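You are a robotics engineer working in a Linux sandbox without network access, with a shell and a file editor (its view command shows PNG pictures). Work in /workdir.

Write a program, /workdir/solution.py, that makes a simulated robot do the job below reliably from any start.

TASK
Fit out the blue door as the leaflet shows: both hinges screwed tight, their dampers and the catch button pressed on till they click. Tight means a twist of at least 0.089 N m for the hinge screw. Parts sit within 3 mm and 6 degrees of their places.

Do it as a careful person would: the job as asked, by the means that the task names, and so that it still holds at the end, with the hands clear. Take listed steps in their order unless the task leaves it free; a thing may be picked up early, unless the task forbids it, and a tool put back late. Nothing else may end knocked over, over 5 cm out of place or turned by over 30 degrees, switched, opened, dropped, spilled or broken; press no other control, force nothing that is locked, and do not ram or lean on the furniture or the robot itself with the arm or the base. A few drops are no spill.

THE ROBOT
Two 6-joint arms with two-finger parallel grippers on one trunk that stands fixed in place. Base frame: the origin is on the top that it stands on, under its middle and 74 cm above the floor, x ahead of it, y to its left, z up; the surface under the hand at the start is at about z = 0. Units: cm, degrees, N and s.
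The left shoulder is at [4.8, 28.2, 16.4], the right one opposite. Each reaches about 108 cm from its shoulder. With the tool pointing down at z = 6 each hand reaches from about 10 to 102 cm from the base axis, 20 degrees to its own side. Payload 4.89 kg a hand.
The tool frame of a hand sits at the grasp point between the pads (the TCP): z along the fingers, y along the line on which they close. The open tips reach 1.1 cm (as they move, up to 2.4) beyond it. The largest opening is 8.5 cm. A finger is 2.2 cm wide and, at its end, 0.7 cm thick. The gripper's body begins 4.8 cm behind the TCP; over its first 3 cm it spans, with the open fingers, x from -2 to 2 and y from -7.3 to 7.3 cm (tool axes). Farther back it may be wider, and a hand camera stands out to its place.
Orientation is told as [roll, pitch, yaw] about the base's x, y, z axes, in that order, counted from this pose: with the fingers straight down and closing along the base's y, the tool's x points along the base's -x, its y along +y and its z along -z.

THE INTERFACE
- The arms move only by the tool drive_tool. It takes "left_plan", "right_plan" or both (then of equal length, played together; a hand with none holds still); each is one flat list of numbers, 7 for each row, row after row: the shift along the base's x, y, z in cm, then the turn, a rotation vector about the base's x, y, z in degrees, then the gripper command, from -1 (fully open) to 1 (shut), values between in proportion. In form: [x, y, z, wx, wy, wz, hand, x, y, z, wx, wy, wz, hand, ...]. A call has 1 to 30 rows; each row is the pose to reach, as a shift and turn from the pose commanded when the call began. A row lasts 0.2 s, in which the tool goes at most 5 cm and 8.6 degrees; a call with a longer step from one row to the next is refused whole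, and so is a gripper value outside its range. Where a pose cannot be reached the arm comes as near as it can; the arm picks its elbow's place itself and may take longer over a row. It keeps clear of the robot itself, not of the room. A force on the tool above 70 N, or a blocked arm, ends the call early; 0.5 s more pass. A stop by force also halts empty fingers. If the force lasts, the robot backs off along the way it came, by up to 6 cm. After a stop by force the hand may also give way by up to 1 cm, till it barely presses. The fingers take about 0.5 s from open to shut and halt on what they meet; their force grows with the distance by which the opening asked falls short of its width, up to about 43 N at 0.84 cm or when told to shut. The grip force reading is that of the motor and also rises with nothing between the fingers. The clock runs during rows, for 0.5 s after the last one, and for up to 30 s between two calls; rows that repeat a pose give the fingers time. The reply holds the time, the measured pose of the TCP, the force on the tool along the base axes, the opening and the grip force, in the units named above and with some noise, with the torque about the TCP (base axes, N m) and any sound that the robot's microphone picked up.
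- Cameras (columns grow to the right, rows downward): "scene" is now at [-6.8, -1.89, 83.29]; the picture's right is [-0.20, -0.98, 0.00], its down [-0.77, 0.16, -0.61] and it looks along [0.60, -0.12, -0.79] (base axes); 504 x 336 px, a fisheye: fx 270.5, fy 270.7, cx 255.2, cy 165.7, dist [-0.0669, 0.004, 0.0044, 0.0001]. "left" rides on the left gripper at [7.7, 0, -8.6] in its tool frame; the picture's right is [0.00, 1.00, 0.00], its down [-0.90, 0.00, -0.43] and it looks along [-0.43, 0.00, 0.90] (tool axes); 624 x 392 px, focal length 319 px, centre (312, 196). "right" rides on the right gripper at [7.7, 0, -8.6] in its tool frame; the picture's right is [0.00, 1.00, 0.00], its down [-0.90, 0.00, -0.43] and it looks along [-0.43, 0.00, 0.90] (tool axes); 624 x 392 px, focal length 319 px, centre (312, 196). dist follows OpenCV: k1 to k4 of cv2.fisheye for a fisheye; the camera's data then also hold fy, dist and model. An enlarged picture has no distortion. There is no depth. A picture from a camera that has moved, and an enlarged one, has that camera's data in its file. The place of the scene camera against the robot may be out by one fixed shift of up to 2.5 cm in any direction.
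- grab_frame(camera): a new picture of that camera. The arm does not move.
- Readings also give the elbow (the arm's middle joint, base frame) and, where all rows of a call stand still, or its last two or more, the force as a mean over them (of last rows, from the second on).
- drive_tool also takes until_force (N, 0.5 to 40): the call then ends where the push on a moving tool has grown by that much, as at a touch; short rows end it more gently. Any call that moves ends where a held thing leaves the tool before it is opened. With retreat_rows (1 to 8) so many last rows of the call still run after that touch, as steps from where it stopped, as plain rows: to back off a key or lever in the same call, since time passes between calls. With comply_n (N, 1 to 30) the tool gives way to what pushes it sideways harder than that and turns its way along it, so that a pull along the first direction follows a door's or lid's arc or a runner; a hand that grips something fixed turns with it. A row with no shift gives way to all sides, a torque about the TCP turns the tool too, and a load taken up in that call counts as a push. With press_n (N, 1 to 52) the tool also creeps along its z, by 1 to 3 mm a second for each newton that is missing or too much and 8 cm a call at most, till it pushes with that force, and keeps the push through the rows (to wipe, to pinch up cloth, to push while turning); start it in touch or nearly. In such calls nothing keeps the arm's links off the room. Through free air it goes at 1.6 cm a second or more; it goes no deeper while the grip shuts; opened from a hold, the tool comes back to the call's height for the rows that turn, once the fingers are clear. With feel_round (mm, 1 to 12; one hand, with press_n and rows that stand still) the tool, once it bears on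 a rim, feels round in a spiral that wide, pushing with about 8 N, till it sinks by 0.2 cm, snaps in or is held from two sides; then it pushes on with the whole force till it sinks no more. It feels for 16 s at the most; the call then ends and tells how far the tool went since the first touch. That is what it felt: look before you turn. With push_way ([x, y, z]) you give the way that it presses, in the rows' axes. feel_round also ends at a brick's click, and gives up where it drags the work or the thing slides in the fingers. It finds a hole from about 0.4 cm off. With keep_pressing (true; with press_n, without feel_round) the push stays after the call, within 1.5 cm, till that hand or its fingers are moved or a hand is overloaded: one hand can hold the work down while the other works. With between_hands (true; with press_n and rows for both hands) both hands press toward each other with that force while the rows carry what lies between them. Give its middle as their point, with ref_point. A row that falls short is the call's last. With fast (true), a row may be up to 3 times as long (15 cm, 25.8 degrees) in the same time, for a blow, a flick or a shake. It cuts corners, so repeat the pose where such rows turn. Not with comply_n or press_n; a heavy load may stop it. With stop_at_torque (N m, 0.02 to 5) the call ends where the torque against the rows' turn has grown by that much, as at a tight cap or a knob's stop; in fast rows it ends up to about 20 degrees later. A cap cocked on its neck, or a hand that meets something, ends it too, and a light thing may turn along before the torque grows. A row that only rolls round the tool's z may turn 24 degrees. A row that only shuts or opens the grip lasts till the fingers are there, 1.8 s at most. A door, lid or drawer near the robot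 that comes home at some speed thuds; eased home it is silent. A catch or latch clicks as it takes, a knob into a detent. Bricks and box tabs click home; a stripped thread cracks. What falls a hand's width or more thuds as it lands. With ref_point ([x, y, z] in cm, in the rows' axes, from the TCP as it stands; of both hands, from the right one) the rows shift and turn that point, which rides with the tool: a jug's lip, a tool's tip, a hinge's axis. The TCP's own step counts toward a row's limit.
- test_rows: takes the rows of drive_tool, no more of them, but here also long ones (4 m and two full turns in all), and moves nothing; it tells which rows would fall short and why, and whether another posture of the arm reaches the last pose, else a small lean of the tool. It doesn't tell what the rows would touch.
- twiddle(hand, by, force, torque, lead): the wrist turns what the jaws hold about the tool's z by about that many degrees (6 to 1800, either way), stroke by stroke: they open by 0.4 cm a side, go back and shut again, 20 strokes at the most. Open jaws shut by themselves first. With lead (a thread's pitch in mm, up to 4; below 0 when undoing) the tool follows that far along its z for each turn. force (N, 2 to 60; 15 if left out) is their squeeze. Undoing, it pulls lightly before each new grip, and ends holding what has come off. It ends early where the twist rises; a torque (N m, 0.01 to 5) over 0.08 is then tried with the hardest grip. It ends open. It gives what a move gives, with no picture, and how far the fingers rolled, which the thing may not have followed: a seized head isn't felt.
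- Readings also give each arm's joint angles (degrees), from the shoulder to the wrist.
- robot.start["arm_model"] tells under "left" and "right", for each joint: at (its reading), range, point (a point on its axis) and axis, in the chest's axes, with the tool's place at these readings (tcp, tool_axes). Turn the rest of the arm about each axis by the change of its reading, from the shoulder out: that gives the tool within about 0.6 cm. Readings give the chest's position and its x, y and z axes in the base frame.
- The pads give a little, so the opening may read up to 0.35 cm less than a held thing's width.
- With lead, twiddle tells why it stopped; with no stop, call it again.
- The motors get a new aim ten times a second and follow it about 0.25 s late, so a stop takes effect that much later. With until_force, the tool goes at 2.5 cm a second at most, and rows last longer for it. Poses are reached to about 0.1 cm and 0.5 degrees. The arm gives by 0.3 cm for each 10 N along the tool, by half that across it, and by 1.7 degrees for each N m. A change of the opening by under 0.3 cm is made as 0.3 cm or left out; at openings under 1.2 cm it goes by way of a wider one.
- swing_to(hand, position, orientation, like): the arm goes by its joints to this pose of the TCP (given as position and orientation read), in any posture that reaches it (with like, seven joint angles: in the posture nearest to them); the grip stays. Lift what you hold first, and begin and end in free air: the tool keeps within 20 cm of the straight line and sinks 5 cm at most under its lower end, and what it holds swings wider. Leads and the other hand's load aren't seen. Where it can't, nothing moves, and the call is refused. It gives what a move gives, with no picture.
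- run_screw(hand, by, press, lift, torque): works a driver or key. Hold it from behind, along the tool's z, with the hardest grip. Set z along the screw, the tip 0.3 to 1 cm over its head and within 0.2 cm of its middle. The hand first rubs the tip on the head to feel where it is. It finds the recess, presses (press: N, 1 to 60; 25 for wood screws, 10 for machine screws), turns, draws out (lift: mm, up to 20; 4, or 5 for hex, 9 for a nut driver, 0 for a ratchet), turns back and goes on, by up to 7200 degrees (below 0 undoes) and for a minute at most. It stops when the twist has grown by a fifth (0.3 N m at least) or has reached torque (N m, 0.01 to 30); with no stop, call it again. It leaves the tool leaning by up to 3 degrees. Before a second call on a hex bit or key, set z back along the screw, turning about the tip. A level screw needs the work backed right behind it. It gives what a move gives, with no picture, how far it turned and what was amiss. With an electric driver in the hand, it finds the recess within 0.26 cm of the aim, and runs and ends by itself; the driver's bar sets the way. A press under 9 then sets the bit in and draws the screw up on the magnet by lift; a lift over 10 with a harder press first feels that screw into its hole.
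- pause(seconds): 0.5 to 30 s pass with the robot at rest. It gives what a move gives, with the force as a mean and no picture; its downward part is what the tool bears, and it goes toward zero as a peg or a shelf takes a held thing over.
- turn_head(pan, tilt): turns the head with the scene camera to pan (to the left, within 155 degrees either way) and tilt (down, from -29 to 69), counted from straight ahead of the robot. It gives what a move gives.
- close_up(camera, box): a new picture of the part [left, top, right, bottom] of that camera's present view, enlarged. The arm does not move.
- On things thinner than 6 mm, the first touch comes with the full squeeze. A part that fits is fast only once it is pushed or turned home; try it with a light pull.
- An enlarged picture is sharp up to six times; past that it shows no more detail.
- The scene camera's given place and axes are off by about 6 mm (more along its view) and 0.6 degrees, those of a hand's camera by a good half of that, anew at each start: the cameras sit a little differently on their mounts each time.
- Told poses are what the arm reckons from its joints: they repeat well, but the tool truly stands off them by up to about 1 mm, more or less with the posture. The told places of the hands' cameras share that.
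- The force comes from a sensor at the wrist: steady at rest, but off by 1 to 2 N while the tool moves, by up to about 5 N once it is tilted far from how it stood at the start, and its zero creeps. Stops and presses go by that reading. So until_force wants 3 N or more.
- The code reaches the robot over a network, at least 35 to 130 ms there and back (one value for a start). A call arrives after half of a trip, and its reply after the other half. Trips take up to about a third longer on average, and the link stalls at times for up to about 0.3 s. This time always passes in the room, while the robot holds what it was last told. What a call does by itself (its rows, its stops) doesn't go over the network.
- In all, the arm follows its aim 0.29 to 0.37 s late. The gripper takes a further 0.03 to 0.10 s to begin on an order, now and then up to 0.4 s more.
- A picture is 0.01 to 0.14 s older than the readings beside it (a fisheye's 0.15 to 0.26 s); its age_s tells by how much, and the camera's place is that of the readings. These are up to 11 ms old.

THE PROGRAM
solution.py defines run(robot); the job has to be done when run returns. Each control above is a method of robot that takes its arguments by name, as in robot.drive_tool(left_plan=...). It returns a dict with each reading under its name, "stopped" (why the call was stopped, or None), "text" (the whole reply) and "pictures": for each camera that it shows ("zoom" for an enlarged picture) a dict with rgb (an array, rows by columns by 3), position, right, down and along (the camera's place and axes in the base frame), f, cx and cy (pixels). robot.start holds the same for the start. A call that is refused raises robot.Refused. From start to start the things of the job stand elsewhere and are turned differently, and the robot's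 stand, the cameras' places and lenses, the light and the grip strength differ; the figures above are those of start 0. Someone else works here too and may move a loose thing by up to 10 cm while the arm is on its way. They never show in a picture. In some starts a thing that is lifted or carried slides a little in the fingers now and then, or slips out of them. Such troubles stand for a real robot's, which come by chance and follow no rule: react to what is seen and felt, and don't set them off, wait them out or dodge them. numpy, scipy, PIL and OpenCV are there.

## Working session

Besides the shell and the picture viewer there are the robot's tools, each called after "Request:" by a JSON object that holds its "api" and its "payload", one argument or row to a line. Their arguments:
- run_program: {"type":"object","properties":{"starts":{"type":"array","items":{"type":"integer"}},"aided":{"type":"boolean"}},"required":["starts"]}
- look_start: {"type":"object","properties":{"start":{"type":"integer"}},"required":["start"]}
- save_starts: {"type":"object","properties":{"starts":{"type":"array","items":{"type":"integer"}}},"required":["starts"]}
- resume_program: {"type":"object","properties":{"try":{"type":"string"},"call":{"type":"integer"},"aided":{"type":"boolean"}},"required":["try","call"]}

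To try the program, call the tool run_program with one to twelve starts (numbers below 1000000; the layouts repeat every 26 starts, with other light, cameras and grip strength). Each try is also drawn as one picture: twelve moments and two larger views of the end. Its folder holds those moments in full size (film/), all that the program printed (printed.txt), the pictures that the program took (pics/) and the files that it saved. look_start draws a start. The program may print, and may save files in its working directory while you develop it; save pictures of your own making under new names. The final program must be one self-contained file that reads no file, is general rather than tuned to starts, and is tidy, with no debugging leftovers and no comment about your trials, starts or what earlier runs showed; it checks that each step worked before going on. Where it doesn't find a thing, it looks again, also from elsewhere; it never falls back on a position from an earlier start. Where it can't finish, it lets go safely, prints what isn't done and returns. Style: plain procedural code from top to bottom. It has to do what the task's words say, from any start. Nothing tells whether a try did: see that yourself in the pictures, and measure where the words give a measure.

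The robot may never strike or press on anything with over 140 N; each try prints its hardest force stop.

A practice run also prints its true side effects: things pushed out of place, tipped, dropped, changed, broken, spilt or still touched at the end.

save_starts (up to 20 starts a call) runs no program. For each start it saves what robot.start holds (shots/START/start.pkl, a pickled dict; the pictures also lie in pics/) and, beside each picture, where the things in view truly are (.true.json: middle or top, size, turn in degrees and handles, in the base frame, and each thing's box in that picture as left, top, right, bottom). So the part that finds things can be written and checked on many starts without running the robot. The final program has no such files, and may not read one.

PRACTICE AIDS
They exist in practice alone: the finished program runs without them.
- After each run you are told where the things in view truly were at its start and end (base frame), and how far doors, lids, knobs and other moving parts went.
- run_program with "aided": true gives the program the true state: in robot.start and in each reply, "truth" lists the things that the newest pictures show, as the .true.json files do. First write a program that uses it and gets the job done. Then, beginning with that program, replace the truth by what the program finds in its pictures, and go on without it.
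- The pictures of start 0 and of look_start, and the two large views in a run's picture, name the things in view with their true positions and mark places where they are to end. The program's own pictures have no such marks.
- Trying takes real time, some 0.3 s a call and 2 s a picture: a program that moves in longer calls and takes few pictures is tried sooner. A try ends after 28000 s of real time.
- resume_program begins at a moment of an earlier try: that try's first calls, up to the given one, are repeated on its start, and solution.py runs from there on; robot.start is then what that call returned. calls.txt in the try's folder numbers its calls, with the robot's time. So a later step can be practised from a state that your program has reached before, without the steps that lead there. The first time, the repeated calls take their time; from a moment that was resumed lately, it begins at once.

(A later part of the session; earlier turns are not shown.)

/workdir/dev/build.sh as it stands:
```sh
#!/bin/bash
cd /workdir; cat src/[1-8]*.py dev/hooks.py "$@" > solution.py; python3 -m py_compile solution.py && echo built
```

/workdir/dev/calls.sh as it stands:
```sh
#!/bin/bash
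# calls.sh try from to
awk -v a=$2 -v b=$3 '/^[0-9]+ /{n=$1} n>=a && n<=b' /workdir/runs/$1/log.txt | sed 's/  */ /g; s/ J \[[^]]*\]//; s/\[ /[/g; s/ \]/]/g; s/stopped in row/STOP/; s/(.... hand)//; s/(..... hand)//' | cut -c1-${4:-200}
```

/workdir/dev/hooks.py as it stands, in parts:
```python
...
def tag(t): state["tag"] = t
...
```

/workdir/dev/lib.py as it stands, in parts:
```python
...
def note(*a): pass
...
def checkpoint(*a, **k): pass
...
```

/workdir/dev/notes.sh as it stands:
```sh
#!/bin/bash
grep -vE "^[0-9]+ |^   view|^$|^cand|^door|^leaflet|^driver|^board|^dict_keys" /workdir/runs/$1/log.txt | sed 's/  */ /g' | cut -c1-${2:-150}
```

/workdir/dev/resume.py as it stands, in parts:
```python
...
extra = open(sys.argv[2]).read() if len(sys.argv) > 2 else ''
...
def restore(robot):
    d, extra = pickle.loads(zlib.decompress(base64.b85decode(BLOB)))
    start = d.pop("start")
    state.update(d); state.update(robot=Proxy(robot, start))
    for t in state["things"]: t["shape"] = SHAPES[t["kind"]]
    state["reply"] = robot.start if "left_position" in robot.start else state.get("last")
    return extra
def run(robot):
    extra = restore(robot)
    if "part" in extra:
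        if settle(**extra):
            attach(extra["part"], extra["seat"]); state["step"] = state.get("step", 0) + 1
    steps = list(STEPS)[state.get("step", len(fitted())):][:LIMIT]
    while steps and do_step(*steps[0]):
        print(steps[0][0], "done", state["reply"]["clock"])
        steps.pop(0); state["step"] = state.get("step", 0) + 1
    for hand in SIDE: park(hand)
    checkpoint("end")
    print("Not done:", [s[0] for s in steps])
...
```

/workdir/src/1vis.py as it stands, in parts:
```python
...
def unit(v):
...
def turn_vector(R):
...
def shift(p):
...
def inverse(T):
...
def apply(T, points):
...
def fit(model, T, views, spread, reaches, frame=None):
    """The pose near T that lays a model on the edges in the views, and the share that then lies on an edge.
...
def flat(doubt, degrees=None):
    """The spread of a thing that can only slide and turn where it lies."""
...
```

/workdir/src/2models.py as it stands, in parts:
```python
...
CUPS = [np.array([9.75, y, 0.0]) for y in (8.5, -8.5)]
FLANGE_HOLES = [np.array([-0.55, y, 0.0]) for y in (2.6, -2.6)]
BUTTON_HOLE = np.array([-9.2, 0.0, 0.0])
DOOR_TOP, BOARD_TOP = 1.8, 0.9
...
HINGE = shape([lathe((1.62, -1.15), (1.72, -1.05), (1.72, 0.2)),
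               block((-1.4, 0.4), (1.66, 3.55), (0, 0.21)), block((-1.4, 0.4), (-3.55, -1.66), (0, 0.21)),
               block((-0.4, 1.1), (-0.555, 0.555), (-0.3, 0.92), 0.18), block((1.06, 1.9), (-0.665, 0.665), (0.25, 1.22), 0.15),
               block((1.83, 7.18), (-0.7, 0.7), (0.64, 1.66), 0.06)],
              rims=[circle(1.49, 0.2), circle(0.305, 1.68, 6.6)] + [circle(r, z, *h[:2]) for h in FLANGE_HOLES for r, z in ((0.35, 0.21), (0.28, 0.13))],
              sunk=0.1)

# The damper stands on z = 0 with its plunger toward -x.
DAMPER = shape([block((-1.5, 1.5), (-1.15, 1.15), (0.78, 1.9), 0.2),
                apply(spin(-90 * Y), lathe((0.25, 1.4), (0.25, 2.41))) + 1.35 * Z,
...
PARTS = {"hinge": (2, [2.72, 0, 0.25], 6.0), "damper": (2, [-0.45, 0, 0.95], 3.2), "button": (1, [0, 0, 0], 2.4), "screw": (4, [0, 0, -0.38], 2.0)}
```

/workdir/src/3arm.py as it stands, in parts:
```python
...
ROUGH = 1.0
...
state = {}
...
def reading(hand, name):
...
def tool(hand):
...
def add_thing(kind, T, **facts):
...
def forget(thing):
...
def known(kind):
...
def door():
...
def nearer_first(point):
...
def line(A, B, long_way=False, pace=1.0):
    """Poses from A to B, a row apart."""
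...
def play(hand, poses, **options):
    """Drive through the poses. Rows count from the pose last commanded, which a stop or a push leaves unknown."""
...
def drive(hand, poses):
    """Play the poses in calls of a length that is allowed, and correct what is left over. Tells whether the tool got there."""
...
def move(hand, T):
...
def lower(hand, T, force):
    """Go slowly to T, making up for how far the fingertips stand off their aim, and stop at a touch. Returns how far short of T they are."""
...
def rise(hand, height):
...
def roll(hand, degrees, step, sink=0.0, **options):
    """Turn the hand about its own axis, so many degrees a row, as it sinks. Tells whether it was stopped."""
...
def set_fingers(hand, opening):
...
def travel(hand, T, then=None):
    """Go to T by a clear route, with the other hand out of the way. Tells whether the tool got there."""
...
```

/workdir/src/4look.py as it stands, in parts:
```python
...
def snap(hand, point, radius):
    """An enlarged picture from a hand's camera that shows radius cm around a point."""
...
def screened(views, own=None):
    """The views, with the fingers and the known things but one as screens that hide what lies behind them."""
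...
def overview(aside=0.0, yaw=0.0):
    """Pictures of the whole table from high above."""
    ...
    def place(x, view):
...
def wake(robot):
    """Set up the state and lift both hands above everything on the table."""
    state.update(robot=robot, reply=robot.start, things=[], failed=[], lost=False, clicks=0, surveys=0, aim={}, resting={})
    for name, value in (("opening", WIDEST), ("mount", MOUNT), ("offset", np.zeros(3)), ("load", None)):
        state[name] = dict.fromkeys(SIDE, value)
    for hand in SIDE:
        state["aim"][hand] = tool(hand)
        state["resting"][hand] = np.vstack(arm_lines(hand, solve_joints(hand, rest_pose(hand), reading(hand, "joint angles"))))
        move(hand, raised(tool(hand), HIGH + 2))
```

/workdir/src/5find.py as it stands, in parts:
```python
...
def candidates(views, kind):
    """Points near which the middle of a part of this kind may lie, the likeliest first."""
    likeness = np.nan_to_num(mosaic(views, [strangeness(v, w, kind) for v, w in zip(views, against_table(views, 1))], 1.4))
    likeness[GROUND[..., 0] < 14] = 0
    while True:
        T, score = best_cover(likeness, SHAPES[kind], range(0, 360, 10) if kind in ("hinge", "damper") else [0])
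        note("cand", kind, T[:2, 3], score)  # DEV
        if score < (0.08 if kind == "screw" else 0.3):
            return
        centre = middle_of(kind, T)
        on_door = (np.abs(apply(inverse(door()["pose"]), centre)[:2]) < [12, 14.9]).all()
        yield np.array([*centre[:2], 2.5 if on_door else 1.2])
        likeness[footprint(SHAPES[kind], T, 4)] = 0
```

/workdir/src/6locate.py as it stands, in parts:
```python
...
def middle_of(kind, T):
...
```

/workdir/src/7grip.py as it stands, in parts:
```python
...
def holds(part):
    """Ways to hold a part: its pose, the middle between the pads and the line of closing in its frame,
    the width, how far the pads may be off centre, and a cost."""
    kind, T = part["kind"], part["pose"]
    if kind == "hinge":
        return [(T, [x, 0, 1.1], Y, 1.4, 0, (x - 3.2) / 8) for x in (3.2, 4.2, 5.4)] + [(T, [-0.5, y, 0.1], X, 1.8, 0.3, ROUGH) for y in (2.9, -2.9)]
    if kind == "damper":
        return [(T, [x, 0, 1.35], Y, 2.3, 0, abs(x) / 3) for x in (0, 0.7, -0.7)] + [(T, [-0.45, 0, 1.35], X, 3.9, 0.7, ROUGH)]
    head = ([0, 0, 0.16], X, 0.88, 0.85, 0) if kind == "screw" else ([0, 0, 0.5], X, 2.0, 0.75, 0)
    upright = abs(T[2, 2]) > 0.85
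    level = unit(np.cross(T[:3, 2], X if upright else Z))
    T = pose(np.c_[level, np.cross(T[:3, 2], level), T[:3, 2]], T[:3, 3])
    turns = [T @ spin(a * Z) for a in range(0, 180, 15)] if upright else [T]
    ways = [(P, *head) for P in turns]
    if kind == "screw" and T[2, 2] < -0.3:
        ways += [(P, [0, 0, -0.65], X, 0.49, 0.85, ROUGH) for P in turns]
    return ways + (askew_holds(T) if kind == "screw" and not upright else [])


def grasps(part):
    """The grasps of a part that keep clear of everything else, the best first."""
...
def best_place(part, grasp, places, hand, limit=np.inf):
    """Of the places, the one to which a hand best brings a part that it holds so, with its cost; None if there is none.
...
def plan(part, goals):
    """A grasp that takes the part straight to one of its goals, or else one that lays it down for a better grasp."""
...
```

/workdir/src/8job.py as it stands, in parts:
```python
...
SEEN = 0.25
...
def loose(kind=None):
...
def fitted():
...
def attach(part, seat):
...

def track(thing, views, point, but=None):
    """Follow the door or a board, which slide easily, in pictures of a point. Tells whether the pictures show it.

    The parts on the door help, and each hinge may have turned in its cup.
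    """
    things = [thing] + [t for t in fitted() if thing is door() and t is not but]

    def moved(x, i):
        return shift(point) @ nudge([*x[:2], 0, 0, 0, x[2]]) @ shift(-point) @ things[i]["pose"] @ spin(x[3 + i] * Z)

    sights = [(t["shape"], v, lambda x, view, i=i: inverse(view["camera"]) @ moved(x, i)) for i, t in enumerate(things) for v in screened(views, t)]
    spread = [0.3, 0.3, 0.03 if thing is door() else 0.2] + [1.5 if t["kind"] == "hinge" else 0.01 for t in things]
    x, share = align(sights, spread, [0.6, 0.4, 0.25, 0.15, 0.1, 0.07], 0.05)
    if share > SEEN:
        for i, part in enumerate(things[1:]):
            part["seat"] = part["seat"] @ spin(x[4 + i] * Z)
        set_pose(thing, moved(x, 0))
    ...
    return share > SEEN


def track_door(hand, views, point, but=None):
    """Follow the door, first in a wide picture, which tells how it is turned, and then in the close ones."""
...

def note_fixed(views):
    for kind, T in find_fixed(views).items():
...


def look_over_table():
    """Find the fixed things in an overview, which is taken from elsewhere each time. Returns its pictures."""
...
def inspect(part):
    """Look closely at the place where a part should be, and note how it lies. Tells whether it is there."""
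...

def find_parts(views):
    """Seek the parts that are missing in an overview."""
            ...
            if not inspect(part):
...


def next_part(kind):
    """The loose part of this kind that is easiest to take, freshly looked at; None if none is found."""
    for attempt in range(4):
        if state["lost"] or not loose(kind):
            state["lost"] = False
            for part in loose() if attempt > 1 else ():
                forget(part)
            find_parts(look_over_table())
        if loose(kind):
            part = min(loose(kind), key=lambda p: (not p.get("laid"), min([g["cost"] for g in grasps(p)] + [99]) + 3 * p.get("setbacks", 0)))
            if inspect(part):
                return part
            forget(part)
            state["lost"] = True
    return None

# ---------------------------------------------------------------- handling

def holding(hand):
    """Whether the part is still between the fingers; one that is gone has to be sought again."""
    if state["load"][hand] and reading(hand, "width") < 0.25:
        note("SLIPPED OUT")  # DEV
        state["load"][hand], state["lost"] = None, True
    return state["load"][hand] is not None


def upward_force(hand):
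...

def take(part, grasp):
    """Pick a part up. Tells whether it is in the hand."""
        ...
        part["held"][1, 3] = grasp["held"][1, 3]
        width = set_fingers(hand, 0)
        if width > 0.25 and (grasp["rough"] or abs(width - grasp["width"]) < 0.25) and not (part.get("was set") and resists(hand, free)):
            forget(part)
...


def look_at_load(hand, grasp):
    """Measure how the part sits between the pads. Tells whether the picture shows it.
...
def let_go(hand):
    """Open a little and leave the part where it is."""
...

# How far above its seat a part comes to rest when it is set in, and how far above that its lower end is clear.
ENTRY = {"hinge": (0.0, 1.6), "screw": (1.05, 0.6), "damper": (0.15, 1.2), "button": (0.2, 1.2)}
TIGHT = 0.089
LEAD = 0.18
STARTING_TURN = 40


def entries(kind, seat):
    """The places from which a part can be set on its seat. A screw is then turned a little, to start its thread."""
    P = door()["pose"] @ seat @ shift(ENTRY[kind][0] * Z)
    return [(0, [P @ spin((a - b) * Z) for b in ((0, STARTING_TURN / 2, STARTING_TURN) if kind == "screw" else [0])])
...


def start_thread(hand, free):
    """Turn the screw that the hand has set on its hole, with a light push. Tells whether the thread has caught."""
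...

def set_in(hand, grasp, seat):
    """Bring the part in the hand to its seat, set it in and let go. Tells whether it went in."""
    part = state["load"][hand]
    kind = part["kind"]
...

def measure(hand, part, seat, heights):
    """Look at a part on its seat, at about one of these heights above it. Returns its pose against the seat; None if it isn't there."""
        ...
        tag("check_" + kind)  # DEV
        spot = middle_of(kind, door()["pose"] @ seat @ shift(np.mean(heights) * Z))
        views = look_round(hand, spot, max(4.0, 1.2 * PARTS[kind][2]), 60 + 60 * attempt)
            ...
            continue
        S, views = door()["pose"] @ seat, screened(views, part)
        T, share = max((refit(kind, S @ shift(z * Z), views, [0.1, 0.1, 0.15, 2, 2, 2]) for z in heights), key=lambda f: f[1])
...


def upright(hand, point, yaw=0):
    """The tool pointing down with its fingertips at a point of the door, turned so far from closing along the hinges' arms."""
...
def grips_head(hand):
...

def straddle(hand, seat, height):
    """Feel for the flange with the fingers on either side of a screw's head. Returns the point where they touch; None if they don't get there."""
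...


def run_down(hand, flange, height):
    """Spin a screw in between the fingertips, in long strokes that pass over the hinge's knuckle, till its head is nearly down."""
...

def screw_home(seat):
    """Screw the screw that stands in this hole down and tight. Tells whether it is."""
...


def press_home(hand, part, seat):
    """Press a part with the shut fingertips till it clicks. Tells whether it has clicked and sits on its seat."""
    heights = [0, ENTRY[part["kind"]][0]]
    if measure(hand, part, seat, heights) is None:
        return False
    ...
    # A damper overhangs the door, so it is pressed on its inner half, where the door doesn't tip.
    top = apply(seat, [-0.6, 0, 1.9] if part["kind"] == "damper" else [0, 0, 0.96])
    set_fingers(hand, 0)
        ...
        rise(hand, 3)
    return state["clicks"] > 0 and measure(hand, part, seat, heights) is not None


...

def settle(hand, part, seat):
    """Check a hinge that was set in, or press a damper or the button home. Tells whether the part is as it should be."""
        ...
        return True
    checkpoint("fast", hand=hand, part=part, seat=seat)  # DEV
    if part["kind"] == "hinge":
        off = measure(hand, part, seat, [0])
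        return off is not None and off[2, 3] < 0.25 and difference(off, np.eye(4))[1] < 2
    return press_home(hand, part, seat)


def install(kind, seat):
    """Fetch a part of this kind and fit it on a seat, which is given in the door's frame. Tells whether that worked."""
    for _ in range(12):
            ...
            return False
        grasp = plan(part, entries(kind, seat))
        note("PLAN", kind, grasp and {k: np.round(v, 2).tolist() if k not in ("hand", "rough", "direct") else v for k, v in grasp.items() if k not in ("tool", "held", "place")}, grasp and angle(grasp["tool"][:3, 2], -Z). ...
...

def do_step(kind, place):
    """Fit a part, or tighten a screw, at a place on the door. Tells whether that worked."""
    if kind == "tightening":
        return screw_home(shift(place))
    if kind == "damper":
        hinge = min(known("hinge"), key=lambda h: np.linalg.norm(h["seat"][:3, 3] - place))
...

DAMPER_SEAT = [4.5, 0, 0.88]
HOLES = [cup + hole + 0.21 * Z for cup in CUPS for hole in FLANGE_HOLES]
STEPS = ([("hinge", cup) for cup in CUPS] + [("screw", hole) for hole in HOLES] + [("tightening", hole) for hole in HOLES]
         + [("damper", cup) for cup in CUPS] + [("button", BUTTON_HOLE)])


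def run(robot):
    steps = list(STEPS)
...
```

```bash
cd /workdir; cp -r src dev/src_049; python3 - <<'E'
import re
p='src/8job.py'; s=open(p).read()
def rep(a,b,n=1):
    global s
    assert s.count(a)==n,(a,s.count(a))
    s=s.replace(a,b)
def cut(name,new):
    global s
    m=re.search(r'^def %s\(.*?(?=^(def |# -----|[A-Z_]+ = ))'%name,s,re.S|re.M)
    s=s[:m.start()]+new.lstrip('\n')+'\n\n'+s[m.end():]

rep('''def track(thing, views''','''def hinge_at(cup):
    return min((t for t in fitted() if t["kind"] == "hinge"), key=lambda h: np.linalg.norm(h["seat"][:3, 3] - cup))


def seat_at(kind, place):
    """The pose in the door's frame of a part that is fitted at this place. A damper goes by its hinge."""
    return hinge_at(place)["seat"] @ shift(DAMPER_SEAT) if kind == "damper" else shift(place)


def track(thing, views''')
rep('''def note_fixed(views):''','''def track_hinge(hinge, views):
    """Measure a hinge by itself, since it has some play in its cup."""
    T, share = fit(HINGE, hinge["pose"], screened(views, hinge), flat(0.08, 1.5), [0.3, 0.2, 0.12, 0.08, 0.06], hinge["pose"] @ shift(DAMPER_SEAT))
    note("hinge", (inverse(hinge["pose"] @ shift(DAMPER_SEAT)) @ T @ shift(DAMPER_SEAT))[:2, 3], "%.2f" % turn_vector((inverse(door()["pose"]) @ T)[:3, :3])[2], "share %.2f" % share)  # DEV
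    if share > SEEN:
        attach(hinge, inverse(door()["pose"]) @ T)


def note_fixed(views):''')
cut('find_parts','''
def seek(kind, spots):
    """Look closely at one spot after the other, till no part of this kind is missing."""
    count, middle, _ = PARTS[kind]
    while len(known(kind)) < count and (spot := next(spots, None)) is not None:
        on_door = (np.abs(apply(inverse(door()["pose"]), [*spot, 0])[:2]) < [12, 14.9]).all()
        part = add_thing(kind, shift([*spot, 2.5 if on_door else 1.2] - np.array(middle)))
        if not inspect(part):
            forget(part)


def find_parts(views):
    """Seek the parts that are missing in an overview."""
    for kind, (count, _, _) in PARTS.items():
        seek(kind, itertools.islice(candidates(views, kind), count + 4))


def find_again(kind):
    """Seek a part from above, and then round the point where it was lost, as it may lie on another one."""
    point, state["lost"] = state["lost"], None
    find_parts(look_over_table())
    if point is not None:
        seek(kind, iter(point[:2] + np.array(sorted(itertools.product(range(-4, 5, 2), repeat=2), key=np.linalg.norm)[:21])))
''')
cut('next_part','''
def next_part(kind):
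    """The loose part of this kind that is easiest to take, freshly looked at; None if none is found.

    One that lies on the door comes first, since it may be in the way.
    """
    for attempt in range(4):
        if state["lost"] is not None or not loose(kind):
            for part in loose() if attempt > 1 else ():
                forget(part)
            find_again(kind)
        if loose(kind):
            part = min(loose(kind), key=lambda p: min([g["cost"] for g in grasps(p)] + [99]) + 3 * p.get("setbacks", 0) - 8 * over_door(p["pose"][:2, 3]))
            if inspect(part):
                return part
            forget(part)
            state["lost"] = part["pose"][:3, 3]
    return None

''')
s=s.replace('''    return None



# ----''','''    return None

# ----''')
rep('''        on_door = (np.abs(apply(inverse(door()["pose"]), [*spot, 0])[:2]) < [12, 14.9]).all()
        part = add_thing(kind, shift([*spot, 2.5 if on_door else 1.2] - np.array(middle)))''','''        part = add_thing(kind, shift([*spot, 2.5 if over_door(spot) else 1.2] - np.array(middle)))''')
rep('''def hinge_at(cup):''','''def over_door(spot):
    return (np.abs(apply(inverse(door()["pose"]), [*spot, 0])[:2]) < [12, 14.9]).all()


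def hinge_at(cup):''')
rep('''state["load"][hand], state["lost"] = None, True''','''state["load"][hand], state["lost"] = None, tool(hand)[:3, 3]''')
rep('''def take(part, grasp):''','''def close_gently(hand):
    """Close step by step till the fingers meet something, so that they aren't driven up a sloping part."""
    for opening in np.arange(state["opening"][hand] - 0.4, 0.3, -0.4):
        if set_fingers(hand, opening) > opening + 0.15:
            break


def take(part, grasp):''')
rep('''        width = set_fingers(hand, 0)
''','''        if grasp["rough"]:
            close_gently(hand)
        width = set_fingers(hand, 0)
''')
rep('''def entries(kind, seat):
    """The places from which a part can be set on its seat. A screw is then turned a little, to start its thread."""
    P = door()["pose"] @ seat @ shift''','''def entries(kind, place):
    """The poses from which a part can be set on its seat. A screw is then turned a little, to start its thread."""
    P = door()["pose"] @ seat_at(kind, place) @ shift''')
cut('set_in','''
def set_in(hand, grasp, place):
    """Bring the part in the hand to its place, set it in and let go. Tells whether it went in."""
    part = state["load"][hand]
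    kind = part["kind"]
    tag("set_" + kind)  # DEV
    for aside in np.outer([0, 0.08, -0.08, 0.15, -0.15], Y if kind == "damper" else X):
        end = holding(hand) and best_place(part, {**grasp, "held": part["held"]}, entries(kind, place), hand)
        if not end:
            return False
        S, E = door()["pose"] @ seat_at(kind, place), end[1][0] @ inverse(part["held"])
        if not travel(hand, shift(3.5 * Z - 3.5 * unit(E[:3, 0] * [1, 1, 0])) @ E, end[1][-1] @ inverse(part["held"])):
            continue
        views = [snap(hand, S[:3, 3], 5.5)]
        if not track_door(hand, views, S[:3, 3]):
            look_over_table()
            continue
        if kind == "damper":
            track_hinge(hinge_at(place), views)
        if not holding(hand) or not look_at_load(hand, grasp):
            return False
        way = [door()["pose"] @ seat_at(kind, place) @ shift(aside) @ inverse(S) @ P for P in end[1]]
        if not best_place(part, {**grasp, "held": part["held"]}, [(0, way)], hand):
            continue
        E = way[0] @ inverse(part["held"])
        if move(hand, shift(3 * Z) @ E) and move(hand, shift(ENTRY[kind][1] * Z) @ E) and holding(hand):
            free = upward_force(hand)
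            lower(hand, shift(-0.4 * Z) @ E, 6)
            note("entry", aside, (tool(hand) @ part["held"] - way[0])[:3, 3])  # DEV
            if holding(hand) and tool(hand)[2, 3] - E[2, 3] < 0.25 and (kind != "screw" or start_thread(hand, free)):
                part["was set"] = True
                let_go(hand)
                return True
        note("SETBACK entry")  # DEV
        rise(hand, 3)
    return False
''')
rep('def measure(hand, part, seat, heights):','def measure(hand, part, place, heights):')
rep('door()["pose"] @ seat @ shift(np.mean(heights) * Z))','door()["pose"] @ seat_at(kind, place) @ shift(np.mean(heights) * Z))')
rep('S, views = door()["pose"] @ seat, screened(views, part)','S, views = door()["pose"] @ seat_at(kind, place), screened(views, part)')
cut('straddle','''
def straddle(hand, hole, height):
    """Feel for the flange with the fingers on either side of a screw's head. Returns the point where they touch; None if they don't get there."""
    set_fingers(hand, 1.4)
    if not travel(hand, upright(hand, hole + (height + 1.2) * Z)):
        return None
    lower(hand, upright(hand, hole - 0.4 * Z), 4)
    note("touch %.3f" % (tool(hand)[2, 3] - upright(hand, hole)[2, 3]))  # DEV
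    play(hand, [state["aim"][hand]] * 8, press_n=4)
    flange = tool(hand)[2, 3] - upright(hand, hole)[2, 3]
    note("flange %.3f" % flange)  # DEV
    return hole + flange * Z if abs(flange) < 0.25 else None
''')
cut('tighten','''
def hover(hand, T):
    """Bring the tool to T at just the right height. The arm doesn't follow a tiny step, so it comes down afresh when it is off."""
    def level():
        return abs(tool(hand)[2, 3] - T[2, 3]) < 0.027

    for _ in range(15):
        if level() and drive(hand, line(state["aim"][hand], T)) and level():
            return True
        rise(hand, 0.3)
        drive(hand, line(state["aim"][hand], shift(0.3 * Z) @ T))
        drive(hand, [T])
    return False


def tighten(hand, flange, height):
    """Turn a screw in short strokes till the fingers slide round its head, and test the twist that it then stands. Tells whether it is tight.

    The hand rolls back a little at the stop that ends a test, so plain strokes come last.
    """
    tag("tighten")  # DEV
    start, strokes = upright(hand, flange + CLEAR * Z, 35), ["plain"] * (int(height / LEAD * 360 / 70) + 3) + ["test"]
    for _ in range(24):
        if not hover(hand, start) or not grips_head(hand):
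            return False
        if strokes.pop(0) == "test":
            stood = roll(hand, -70, 8, stop_at_torque=TIGHT + 0.003) and reading(hand, "width") > 0.7
            strokes = ["plain", "plain"] + ([] if stood else ["test"])
        elif roll(hand, -70, 12) or reading(hand, "width") < 0.7:
            strokes.insert(0, "plain")
        set_fingers(hand, 1.4)
        if not strokes:
            return True
    return False
''')
rep('STARTING_TURN = 40\n','STARTING_TURN = 40\nCLEAR = 0.08\n')
cut('screw_home','''
def screw_home(hole):
    """Screw the screw that stands in this hole down and tight. Tells whether it is."""
    screw = min(known("screw"), key=lambda s: np.linalg.norm((s["seat"][:3, 3] - hole)[:2]))
    for attempt in range(6):
        checkpoint("home")  # DEV
        hand = nearer_first(screw["pose"][:3, 3])[attempt > 3]
        off = measure(hand, screw, hole, np.arange(0, 1.2, 0.15))
        if off is None:
            continue
        height = max(off[2, 3], 0)
        attach(screw, shift(hole + height * Z))
        flange, tight = straddle(hand, hole, height), False
        if flange is not None and height > 0.3:
            run_down(hand, flange, height)
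        elif flange is not None:
            tight = tighten(hand, flange, height)
        set_fingers(hand, 1.4)
        rise(hand, 3)
        if tight:
            attach(screw, shift(hole))
            return True
    return False
''')
rep('def press_home(hand, part, seat):','def press_home(hand, part, place):')
rep('if measure(hand, part, seat, heights) is None:','if measure(hand, part, place, heights) is None:')
rep('top = apply(seat, [-0.6','top = apply(seat_at(part["kind"], place), [-0.6')
rep('and measure(hand, part, seat, heights) is not None','and measure(hand, part, place, heights) is not None')
rep('def settle(hand, part, seat):','def settle(hand, part, place):')
rep('part=part, seat=seat)','part=part, place=place)')
rep('off = measure(hand, part, seat, [0])','off = measure(hand, part, place, [0])')
rep('return press_home(hand, part, seat)','return press_home(hand, part, place)')
rep('''def install(kind, seat):
    """Fetch a part of this kind and fit it on a seat, which''','''def install(kind, place):
    """Fetch a part of this kind and fit it at a place, which''')
rep('plan(part, entries(kind, seat))','plan(part, entries(kind, place))')
rep('''set_in(hand, grasp, seat):
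            if settle(hand, part, seat):
                attach(part, seat @ shift(ENTRY[kind][0] * Z) if kind == "screw" else seat)''','''set_in(hand, grasp, place):
            if settle(hand, part, place):
                attach(part, seat_at(kind, place) @ shift(ENTRY[kind][0] * Z * (kind == "screw")))''')
cut('do_step','''
def do_step(kind, place):
    """Fit a part, or tighten a screw, at a place on the door. Tells whether that worked."""
    return screw_home(place) if kind == "tightening" else install(kind, place)
''')
i=s.index('DAMPER_SEAT = ['); j=s.index('def run(robot)')
s=s[:i]+s[j:]
rep('''# How far above its seat a part comes''','''STEPS = ([("hinge", cup) for cup in CUPS] + [("screw", hole) for hole in HOLES] + [("tightening", hole) for hole in HOLES]
         + [("damper", cup) for cup in CUPS] + [("button", BUTTON_HOLE)])
# How far above its seat a part comes''')
open(p,'w').write(s)

p='src/2models.py'; s=open(p).read()
rep('BUTTON_HOLE = np','HOLES = [cup + hole + 0.21 * Z for cup in CUPS for hole in FLANGE_HOLES]\nBUTTON_HOLE = np')
rep('''# The damper stands on z = 0 with its plunger toward -x.
''','''# The damper stands on z = 0 with its plunger toward -x. Its seat is given in the hinge's frame.
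DAMPER_SEAT = [4.5, 0, 0.88]
''')
open(p,'w').write(s)
p='src/5find.py'; s=open(p).read()
rep('''        centre = middle_of(kind, T)
        on_door = (np.abs(apply(inverse(door()["pose"]), centre)[:2]) < [12, 14.9]).all()
        yield np.array([*centre[:2], 2.5 if on_door else 1.2])
''','''        yield middle_of(kind, T)[:2]
''')
rep('"""Points near which the middle','"""Spots near which the middle')
open(p,'w').write(s)
p='src/4look.py'; s=open(p).read()
rep('lost=False','lost=None')
open(p,'w').write(s)
p='src/7grip.py'; s=open(p).read()
rep('''    if kind == "screw" and T[2, 2] < -0.3:
        ways += [(P, [0, 0, -0.65], X, 0.49, 0.85, ROUGH) for P in turns]''','''    if kind == "screw" and T[2, 2] < 0.6:
        ways += [(P, [0, 0, -0.65], X, 0.49, 0.85, ROUGH + 2 * (T[2, 2] > -0.3)) for P in turns]''')
open(p,'w').write(s)
p='dev/resume.py'; s=open(p).read()
rep('''attach(extra["part"], extra["seat"])''','''attach(extra["part"], seat_at(extra["part"]["kind"], extra["place"]))''')
rep('''    return extra
''','''    if isinstance(state["lost"], bool): state["lost"] = tool("right")[:3, 3] if state["lost"] else None
    return extra
''')
open(p,'w').write(s)
E
dev/build.sh; ls runs/049_start106 | grep -E "^ck" | tr '\n' ' '; ls runs/049_start111 | grep -E "^ck" | tr '\n' ' '; ls runs/049_start113 | grep -E "^ck" | tr '\n' ' '
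```

```text
built
ck0183_hinge.pkl ck0212_fast.pkl ck0222_hinge.pkl ck0252_fast.pkl ck0263_screw.pkl ck0298_screw.pkl ck0329_screw.pkl ck0352_screw.pkl ck0383_screw.pkl ck0405_screw.pkl ck0436_home.pkl ck0483_home.pkl ck0539_home.pkl ck0584_home.pkl ck0640_home.pkl ck0687_home.pkl ck0748_home.pkl ck0797_home.pkl ck0850_damper.pkl ck0917_fast.pkl ck0944_damper.pkl ck0968_damper.pkl ck0991_damper.pkl ck1058_damper.pkl ck1125_damper.pkl ck1192_damper.pkl ck1259_damper.pkl ck1326_damper.pkl ck1393_damper.pkl ck1460_damper.pkl ck1527_damper.pkl ck1594_damper.pkl ck1663_end.pkl ck0182_hinge.pkl ck0213_fast.pkl ck0225_hinge.pkl ck0252_fast.pkl ck0313_screw.pkl ck0345_screw.pkl ck0376_screw.pkl ck0398_screw.pkl ck0429_screw.pkl ck0452_screw.pkl ck0484_home.pkl ck0535_home.pkl ck0587_home.pkl ck0632_home.pkl ck0672_home.pkl ck0719_home.pkl ck0776_home.pkl ck0821_home.pkl ck0866_damper.pkl ck0896_fast.pkl ck0923_damper.pkl ck0950_fast.pkl ck0978_button.pkl ck1009_fast.pkl ck1039_end.pkl ck0183_hinge.pkl ck0212_fast.pkl ck0224_hinge.pkl ck0252_fast.pkl ck0262_screw.pkl ck0295_screw.pkl ck0318_screw.pkl ck0350_screw.pkl ck0373_screw.pkl ck0403_screw.pkl ck0421_screw.pkl ck0446_screw.pkl ck0470_screw.pkl ck0502_home.pkl ck0549_home.pkl ck0581_home.pkl ck0626_home.pkl ck0657_home.pkl ck0701_home.pkl ck0748_home.pkl ck0781_home.pkl ck0826_home.pkl ck0891_damper.pkl ck0961_damper.pkl ck1028_damper.pkl ck1095_damper.pkl ck1162_damper.pkl ck1229_damper.pkl ck1256_fast.pkl ck1283_damper.pkl ck1351_damper.pkl ck1418_damper.pkl ck1485_damper.pkl ck1552_damper.pkl ck1619_damper.pkl ck1686_damper.pkl ck1753_damper.pkl ck1820_damper.pkl ck1887_damper.pkl ck1954_damper.pkl ck2021_damper.pkl ck2090_end.pkl 
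```

```bash
cd /workdir; python3 dev/resume.py runs/049_start122/ck0389_screw.pkl
```

```text
built
```

Request:
{"api": "resume_program", "payload": {
  "try": "049_start122",
  "call": 389
}}

```text
start 122: the program ran to its end; ended at 2251 s after 1057 calls; force stops 0; side effects: none; picture: runs/050_start122/film.png
truly, at the start (base frame, cm): top-box door middle [27.9, -4.5, 0.9], turned -94.0 degrees; concealed hinge middle [21.1, 35.1, 1.8], turned 102.0 degrees; concealed hinge middle [21.3, 18.5, 2.1], turned 1.0 degrees; hinge screw middle [47.5, -25.0, 0.3], turned -105.0 degrees; soft-close damper middle [43.8, 22.5, 1.9], turned -25.0 degrees; soft-close damper middle [35.0, 17.3, 1.9], turned 114.0 degrees; hinge leaflet middle [57.4, 30.8, 13.3], turned -89.0 degrees; screw parts board middle [31.0, -34.5, 1.0], turned -90.0 degrees; stubby screwdriver middle [25.0, -36.0, 2.6], turned -90.0 degrees; hinge parts board middle [31.0, 24.5, 1.1], turned -90.0 degrees
truly, at the end (base frame, cm): top-box door middle [27.6, -4.5, 0.9], turned -93.0 degrees; concealed hinge middle [39.6, -13.7, 2.1], turned -93.0 degrees; concealed hinge middle [40.6, 3.2, 2.1], turned -94.0 degrees; hinge screw middle [36.4, -10.9, 2.6], turned 16.0 degrees; hinge screw middle [36.1, -16.1, 2.6], turned -84.0 degrees; hinge screw middle [37.4, 6.1, 1.6], turned -171.0 degrees; hinge screw middle [37.1, 0.9, 1.8], turned 176.0 degrees; soft-close damper middle [43.8, 22.5, 1.9], turned -25.0 degrees; soft-close damper middle [35.0, 17.3, 1.9], turned 114.0 degrees; catch button middle [32.4, -33.0, 1.9], turned 145.0 degrees; stubby screwdriver middle [25.0, -36.0, 2.6], turned -90.0 degrees; screw parts board middle [31.0, -34.5, 1.0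], turned -90.0 degrees; hinge leaflet middle [57.4, 30.8, 13.3], turned -89.0 degrees
screw done 787.0
screw done 954.9
screw done 1067.2
tightening done 1699.0
Not done: ['tightening', 'tightening', 'tightening', 'damper', 'damper', 'button']
```

```bash
cd /workdir; dev/notes.sh 050_start122 150 | grep -vE "^wide|^track|^NOREACH" | sed "s/'contact.*'width'/w/; s/'up.*'rough'/r/" | head -90
```

```text
CHECKPOINT 389 screw real 439 cpu 1
located screw [ 17.684 -29.621 0.399] from [ 17.2 -28.6 1.2] tilt 99.0 share 0.16
located screw [37.526 0.184 1.402] from [37.26 -0.82 2.5 ] tilt 26.0 share 0.24
located screw [36.433 0.095 1.483] from [35.26 -0.82 2.5 ] tilt 43.0 share 0.15
located screw [38.262 -3.754 4.082] from [37.26 -2.82 2.5 ] tilt 82.0 share 0.06
located screw [37.944 1.692 2.179] from [37.26 1.18 2.5 ] tilt 104.0 share 0.47
located screw [37.934 1.713 2.196] from [37.944 1.692 2.179] tilt 104.0 share 0.46
PLAN screw {'cost': 2.47, w: 0.49, 'opening': 1.49, r: np.True_, 'gap': 0.43, 'hand'
hover [0.032 0.024 0. ] 0.7 share 0.53
CHECKPOINT 508 screw real 607 cpu 22
located screw [23.751 1.403 2.157] from [23.711 1.675 2.394] tilt 79.0 share 0.43
PLAN screw {'cost': -0.03, w: 0.88, 'opening': 1.88, r: False, 'gap': 0.33, 'hand': 
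hover [-0.015 0.029 0. ] 0.1 share 0.62
load screw [ 0.013 -0.012 0. ] [-3.118 1.509 0.218] share 0.62 plain 0.61
entry [0. 0. 0.] [ 0.008 0.027 -0.035]
pull 7.8
CHECKPOINT 539 screw real 695 cpu 37
located screw [ 34.285 -22.645 0.357] from [ 34.241 -22.614 0.357] tilt 79.0 share 0.38
PLAN screw {'cost': 0.55, w: 1.69, 'opening': 2.69, r: np.True_, 'gap': 0.46, 'hand
hover [-0.005 0.033 0. ] 0.2 share 0.60
CHECKPOINT 568 screw real 759 cpu 47
located screw [23.155 -9.647 2.157] from [ 22.831 -10.198 2.534] tilt 79.0 share 0.41
PLAN screw {'cost': -1.55, w: 0.88, 'opening': 1.88, r: False, 'gap': 0.57, 'hand': 
hover [0.054 0.032 0. ] 1.2 share 0.57
CHECKPOINT 592 screw real 811 cpu 58
located screw [ 22.799 -10.207 2.157] from [ 22.806 -10.184 2.178] tilt 79.0 share 0.46
PLAN screw {'cost': -0.03, w: 0.88, 'opening': 1.88, r: False, 'gap': 0.33, 'hand': 
hover [-0.064 -0.069 0. ] 0.2 share 0.68
load screw [ 0.031 -0.037 -0.001] [-1.676 1.495 -2.005] share 0.67 plain 0.65
entry [0. 0. 0.] [0.008 0.034 0.027]
pull 6.2
CHECKPOINT 623 screw real 879 cpu 69
located screw [ 30.785 -22.957 0.357] from [ 30.802 -22.949 0.357] tilt 79.0 share 0.37
PLAN screw {'cost': 0.51, w: 1.7, 'opening': 2.7, r: np.True_, 'gap': 0.46, 'hand': 
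hover [0.002 0.019 0. ] 1.9 share 0.46
CHECKPOINT 650 screw real 930 cpu 76
located screw [22.376 -9.795 2.157] from [ 22.873 -10.225 2.3 ] tilt 79.0 share 0.40
PLAN screw {'cost': -0.03, w: 0.88, 'opening': 1.88, r: False, 'gap': 0.33, 'hand': 
hover [-0.008 -0.071 0. ] 0.3 share 0.70
load screw [ 0.019 -0.022 -0.001] [-3.023 1.215 -0.175] share 0.71 plain 0.61
entry [0. 0. 0.] [-0.076 -0.03 -0.021]
pull 7.3
CHECKPOINT 682 home real 999 cpu 86
measured screw [ 0.008 -0.007 0.965] [ 0.33 -0.048 -0.232] share 0.51
touch -0.072
flange -0.092
CHECKPOINT 730 home real 1161 cpu 87
measured screw [0.004 0.05 0.2 ] [-0.23 0.027 -0.123] share 0.53
touch -0.082
flange -0.082
CHECKPOINT 792 home real 1353 cpu 88
measured screw [-0.01 0.056 0.146] [-0.216 0.486 -0.041] share 0.52
touch -0.082
flange -0.082
CHECKPOINT 854 home real 1531 cpu 89
measured screw [0.002 0.044 0.192] [ 0.108 -0.554 0.056] share 0.48
touch -0.082
flange -0.092
CHECKPOINT 916 home real 1682 cpu 91
measured screw [-0.006 -0.003 0.131] [ 0.32 -0.525 0.093] share 0.54
touch -0.111
flange -0.121
CHECKPOINT 981 home real 1850 cpu 92
measured screw [-0.009 -0.013 0.152] [ 0.039 -0.597 0.031] share 0.48
touch -0.101
flange -0.111
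CHECKPOINT 1082 home real 2069 cpu 93
measured screw [-0.006 0.02 0.962] [-0.459 0.502 0.129] share 0.51
touch -0.072
flange -0.082
CHECKPOINT 1131 home real 2238 cpu 94
measured screw [-0.002 0.014 0.195] [-0.511 -0.095 -0.136] share 0.56
touch -0.062
flange -0.072
CHECKPOINT 1193 home real 2371 cpu 95
measured screw [-0.025 0.024 0.17 ] [-0.086 0.671 -0.151] share 0.51
touch -0.082
flange -0.082
CHECKPOINT 1255 home real 2518 cpu 97
measured screw [-0.01 0.014 0.153] [ 0.063 -0.25 -0.062] share 0.49
touch -0.082
flange -0.082
CHECKPOINT 1317 home real 2651 cpu 98
measured screw [-0.003 0.004 0.125] [ 0.456 0.002 -0.027] share 0.48
touch -0.111
flange -0.111
CHECKPOINT 1382 home real 2800 cpu 99
measured screw [-0.01 0.011 0.152] [ 0.294 -0.199 0.206] share 0.54
touch -0.121
flange -0.131
```

```bash
cd /workdir; dev/calls.sh 050_start122 743 762 150 | grep -v view; dev/calls.sh 050_start122 995 1050 150 | grep -v view | sed 's/o \[[^,]*,[^,]*, /o /; s/Tq \[[^]]*\]//'
```

```text
743 check_screw l t 1181.5 n 11 p [37.56 5.85 5.71] o [0.1, 0.0, -93.8] F [0.9, 0.1, -0.1] Tq [-0.02, 0.14, 0.01] w 1.37 g 0.1 | 
744 check_screw l t 1185.1 n 16 {'until_force': 4} p [37.56 5.83 4.38] o [0.1, 0.0, -93.8] F [0.7, 0.9, 0.9] Tq [-0.11, 0.14, 0.01] w 1.37 g 0.0 | STO
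touch -0.082
745 check_screw l t 1187.5 n 8 {'press_n': 4} p [37.56 5.83 4.38] o [0.2, 0.0, -93.8] F [0.1, 1.1, 3.4] Tq [-0.09, 0.17, 0.02] w 1.37 g 0.1 | 
flange -0.082
746 tighten l t 1188.9 n 3 p [37.55 5.83 4.52] o [0.1, 0.0, -93.8] F [0.6, 0.7, 1.0] Tq [-0.1, 0.1, 0.0] w 1.37 g 0.0 | 
747 tighten l t 1191.2 n 7 p [37.57 5.82 4.61] o [0.2, 0.0, -58.8] F [1.3, 0.0, 0.4] Tq [0.0, 0.19, 0.01] w 1.37 g 0.1 | 
748 tighten l t 1192.6 n 3 p [37.57 5.8 4.37] o [0.1, 0.0, -58.8] F [0.3, 0.0, 2.5] Tq [0.02, 0.09, 0.01] w 1.37 g 0.1 | 
749 tighten l t 1194.0 n 3 p [37.57 5.81 4.6] o [0.2, 0.0, -58.8] F [0.8, 0.3, 0.1] Tq [-0.06, 0.12, 0.0] w 1.37 g 0.0 | 
750 tighten l t 1195.4 n 3 p [37.57 5.81 4.6] o [0.2, 0.0, -58.8] F [0.6, 0.2, -0.3] Tq [-0.04, 0.1, 0.0] w 1.37 g 0.1 | 
751 tighten l t 1196.8 n 3 p [37.58 5.83 4.4] o [0.1, -0.1, -58.8] F [0.8, -0.5, 2.3] Tq [-0.11, 0.15, 0.0] w 1.37 g 0.1 | 
752 tighten l t 1198.2 n 3 p [37.58 5.86 4.62] o [0.2, 0.0, -58.8] F [1.1, 0.5, 0.2] Tq [-0.06, 0.17, 0.0] w 1.37 g 0.1 | 
753 tighten l t 1199.7 n 3 p [37.58 5.86 4.62] o [0.2, 0.0, -58.8] F [1.0, 0.3, -0.1] Tq [-0.03, 0.15, 0.02] w 1.37 g 0.1 | 
754 tighten l t 1201.1 n 3 p [37.6 5.85 4.4] o [0.1, 0.0, -58.8] F [1.1, -0.2, 2.6] Tq [0.05, 0.19, 0.01] w 1.37 g 0.1 | 
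755 tighten l t 1202.5 n 3 p [37.58 5.85 4.58] o [0.2, 0.0, -58.8] F [1.2, 0.1, 1.0] Tq [-0.01, 0.19, 0.01] w 1.37 g 0.0 | 
756 tighten l t 1203.9 n 3 p [37.58 5.85 4.58] o [0.2, 0.0, -58.8] F [1.4, 0.1, 0.8] Tq [-0.02, 0.22, 0.0] w 1.37 g 0.1 | 
757 tighten l t 1205.3 n 3 p [37.61 5.84 4.38] o [0.1, 0.0, -58.8] F [0.3, 0.8, 3.4] Tq [-0.07, 0.13, 0.0] w 1.37 g 0.0 | 
758 tighten l t 1206.8 n 3 p [37.57 5.84 4.58] o [0.2, 0.0, -58.8] F [0.5, 0.5, 0.9] Tq [-0.08, 0.08, 0.0] w 1.37 g 0.1 | 
759 tighten l t 1208.2 n 3 p [37.57 5.84 4.58] o [0.2, 0.0, -58.8] F [0.6, 0.6, 1.1] Tq [-0.09, 0.1, 0.01] w 1.37 g 0.1 | 
760 tighten l t 1209.6 n 3 p [37.6 5.85 4.37] o [0.1, 0.0, -58.8] F [0.6, 0.1, 2.0] Tq [0.0, 0.11, 0.0] w 1.37 g 0.1 | 
761 tighten l t 1211.0 n 3 p [37.59 5.84 4.61] o [0.2, 0.0, -58.8] F [0.3, -0.5, 0.4] Tq [0.08, 0.06, 0.0] w 1.37 g 0.0 | 
762 tighten l t 1212.5 n 3 p [37.59 5.84 4.62] o [0.2, 0.0, -58.8] F [0.7, -0.3, 0.2] Tq [0.04, 0.12, 0.01] w 1.37 g 0.0 | 
995 check_screw r t 1545.3 n 16 {'until_force': 4} p [37.49 6.03 4.36] o 86.4] F [0.0, 0.6, -0.2]  w 1.44 g 0.0 | ST
touch -0.101
996 check_screw r t 1547.7 n 8 {'press_n': 4} p [37.49 6.03 4.35] o 86.4] F [-1.1, -0.3, 4.6]  w 1.44 g 0.1 | 
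flange -0.111
997 tighten r t 1549.1 n 3 p [37.51 6.02 4.45] o 86.4] F [0.1, 0.5, -0.8]  w 1.44 g 0.0 | 
998 tighten r t 1551.3 n 7 p [37.49 6.04 4.51] o 121.5] F [0.1, 1.0, -0.5]  w 1.44 g 0.0 | 
999 tighten r t 1552.6 n 2 p [37.47 6.02 4.77] o 121.5] F [0.2, 0.9, -0.6]  w 1.44 g 0.0 | 
1000 tighten r t 1554.0 n 3 p [37.46 6.03 4.46] o 121.5] F [0.2, 0.8, -0.9]  w 1.44 g 0.1 | 
1001 tighten r t 1555.5 n 3 p [37.46 6.04 4.75] o 121.5] F [0.1, 0.6, -0.7]  w 1.44 g 0.0 | 
1002 tighten r t 1556.9 n 3 p [37.46 6.04 4.75] o 121.5] F [0.2, 0.7, -0.7]  w 1.44 g 0.0 | 
1003 tighten r t 1558.3 n 3 p [37.47 6.05 4.44] o 121.5] F [0.1, 0.7, -0.8]  w 1.44 g 0.1 | 
1004 tighten r t 1559.7 n 3 p [37.47 6.05 4.45] o 121.5] F [0.1, 0.7, -0.7]  w 1.44 g 0.0 | 
1005 tighten r t 1561.7 n 3 p [37.47 6.05 4.46] o 121.5] F [0.0, 0.3, -0.4]  w 0.85 g 41.1 | 
1006 tighten r t 1563.8 n 6 p [37.47 6.05 4.43] o 51.8] F [0.4, 0.8, -0.4]  w 0.85 g 40.9 | 
1007 tighten r t 1565.4 n 3 p [37.48 6.06 4.47] o 51.8] F [0.3, 0.8, -0.8]  w 1.44 g 0.0 | 
1008 tighten r t 1566.8 n 3 p [37.48 6.06 4.75] o 51.8] F [0.0, 0.9, -1.1]  w 1.44 g 0.0 | 
1009 tighten r t 1569.8 n 11 p [37.47 6.07 4.72] o 121.6] F [0.5, 1.0, -0.9]  w 1.44 g 0.0 | 
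1010 tighten r t 1571.2 n 3 p [37.47 6.08 4.44] o 121.6] F [0.3, 1.0, -0.9]  w 1.44 g 0.0 | 
1011 tighten r t 1572.7 n 3 p [37.47 6.08 4.44] o 121.6] F [0.4, 0.8, -0.9]  w 1.44 g 0.1 | 
1012 tighten r t 1574.3 n 3 p [37.46 6.07 4.45] o 121.6] F [-0.6, 0.4, -1.0]  w 0.89 g 41.6 | 
1013 tighten r t 1576.3 n 6 p [37.47 6.06 4.41] o 51.6] F [0.2, 0.5, -1.2]  w 0.89 g 41.1 | 
1014 tighten r t 1577.9 n 3 p [37.47 6.08 4.46] o 51.6] F [0.2, 0.5, -0.9]  w 1.44 g 0.1 | 
1015 tighten r t 1579.3 n 3 p [37.48 6.06 4.76] o 51.6] F [0.2, 0.6, -1.2]  w 1.44 g 0.2 | 
1016 tighten r t 1582.4 n 11 p [37.47 6.07 4.73] o 121.7] F [0.1, 0.6, -0.9]  w 1.44 g 0.0 | 
1017 tighten r t 1583.8 n 3 p [37.45 6.07 4.42] o 121.7] F [0.4, 0.7, -0.7]  w 1.44 g 0.1 | 
1018 tighten r t 1585.2 n 3 p [37.45 6.07 4.43] o 121.7] F [0.4, 0.9, -0.7]  w 1.44 g 0.0 | 
1019 tighten r t 1586.8 n 3 p [37.45 6.07 4.43] o 121.7] F [0.4, 0.5, -0.3]  w 0.89 g 41.4 | 
1020 tighten r t 1588.9 n 6 p [37.48 6.08 4.4] o 51.8] F [0.2, 0.9, -0.9]  w 0.89 g 41.1 | 
1021 tighten r t 1590.5 n 3 p [37.48 6.08 4.39] o 51.8] F [0.4, 1.1, -1.0]  w 1.44 g 0.0 | 
1022 tighten r t 1591.9 n 3 p [37.49 6.09 4.72] o 51.8] F [0.2, 0.7, -1.4]  w 1.44 g 0.2 | 
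1023 tighten r t 1594.9 n 11 p [37.47 6.08 4.74] o 121.6] F [0.4, 1.0, -0.8]  w 1.44 g 0.0 | 
1024 tighten r t 1596.3 n 3 p [37.46 6.09 4.42] o 121.6] F [0.5, 0.8, -0.7]  w 1.44 g 0.1 | 
1025 tighten r t 1597.8 n 3 p [37.47 6.09 4.42] o 121.6] F [0.4, 0.9, -0.9]  w 1.44 g 0.2 | 
1026 tighten r t 1599.4 n 3 p [37.44 6.08 4.43] o 121.6] F [-0.7, 0.3, -0.7]  w 0.89 g 40.8 | 
1027 tighten r t 1601.4 n 6 p [37.48 6.08 4.39] o 51.8] F [0.7, 1.4, -0.9]  w 0.89 g 41.0 | 
1028 tighten r t 1603.1 n 3 p [37.48 6.07 4.5] o 51.7] F [0.2, 0.5, -1.0]  w 1.37 g 0.0 | 
1029 tighten r t 1604.5 n 3 p [37.49 6.08 4.74] o 51.7] F [0.1, 0.4, -1.3]  w 1.37 g 0.0 | 
1030 tighten r t 1607.5 n 11 p [37.48 6.09 4.71] o 121.7] F [0.3, 1.0, -1.0]  w 1.37 g 0.0 | 
1031 tighten r t 1608.9 n 3 p [37.46 6.06 4.42] o 121.7] F [0.1, 1.0, -1.0]  w 1.37 g 0.0 | 
1032 tighten r t 1610.4 n 3 p [37.46 6.06 4.42] o 121.7] F [0.3, 0.9, -0.9]  w 1.37 g 0.0 | 
1033 tighten r t 1612.4 n 3 p [37.44 6.05 4.42] o 121.7] F [-1.0, -0.5, -0.5]  w 0.89 g 41.0 | 
1034 tighten r t 1615.3 n 6 p [37.47 6.05 4.39] o 51.8] F [1.3, 1.9, -3.2]  w 0.89 g 41.1 | 
1035 tighten r t 1617.7 n 3 p [37.47 6.06 4.49] o 51.8] F [0.5, 1.0, -0.9]  w 1.44 g 0.0 | 
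1036 tighten r t 1619.1 n 3 p [37.46 6.07 4.79] o 51.8] F [0.3, 1.3, -1.1]  w 1.44 g 0.0 | 
1037 tighten r t 1622.2 n 11 p [37.46 6.08 4.76] o 121.7] F [0.4, 0.8, -0.8]  w 1.44 g 0.0 | 
1038 tighten r t 1623.6 n 3 p [37.48 6.05 4.46] o 121.7] F [0.4, 0.9, -0.6]  w 1.44 g 0.1 | 
1039 tighten r t 1625.0 n 3 p [37.47 6.07 4.73] o 121.7] F [0.2, 0.6, -0.8]  w 1.44 g 0.1 | 
1040 tighten r t 1626.4 n 3 p [37.46 6.07 4.73] o 121.7] F [0.3, 0.7, -0.9]  w 1.44 g 0.0 | 
1041 tighten r t 1627.8 n 3 p [37.45 6.07 4.44] o 121.7] F [0.2, 0.7, -0.8]  w 1.44 g 0.0 | 
1042 tighten r t 1629.2 n 3 p [37.45 6.07 4.44] o 121.7] F [0.2, 0.5, -0.4]  w 1.44 g 0.0 | 
1043 tighten r t 1630.9 n 3 p [37.44 6.06 4.44] o 121.7] F [-0.6, 0.0, -0.6]  w 0.89 g 40.8 | 
1044 tighten r t 1633.8 n 6 p [37.46 6.05 4.42] o 51.8] F [0.3, 0.3, -1.0]  w 0.89 g 40.9 | 
1045 tighten r t 1636.4 n 3 p [37.47 6.06 4.5] o 51.7] F [0.3, 0.5, -0.6]  w 1.44 g 0.0 | 
1046 tighten r t 1637.8 n 3 p [37.46 6.06 4.74] o 51.7] F [0.4, 0.6, -0.7]  w 1.44 g 0.0 | 
1047 tighten r t 1640.8 n 11 p [37.46 6.06 4.71] o 121.8] F [0.6, 1.0, -1.2]  w 1.44 g 0.1 | 
1048 tighten r t 1642.2 n 3 p [37.47 6.05 4.43] o 121.8] F [0.3, 1.1, -1.0]  w 1.44 g 0.1 | 
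1049 tighten r t 1643.7 n 3 p [37.47 6.05 4.43] o 121.8] F [0.5, 0.8, -1.1]  w 1.44 g 0.1 | 
1050 tighten r t 1645.3 n 3 p [37.46 6.04 4.43] o 121.8] F [-0.3, 0.6, -0.8]  w 0.89 g 40.8 | 
```

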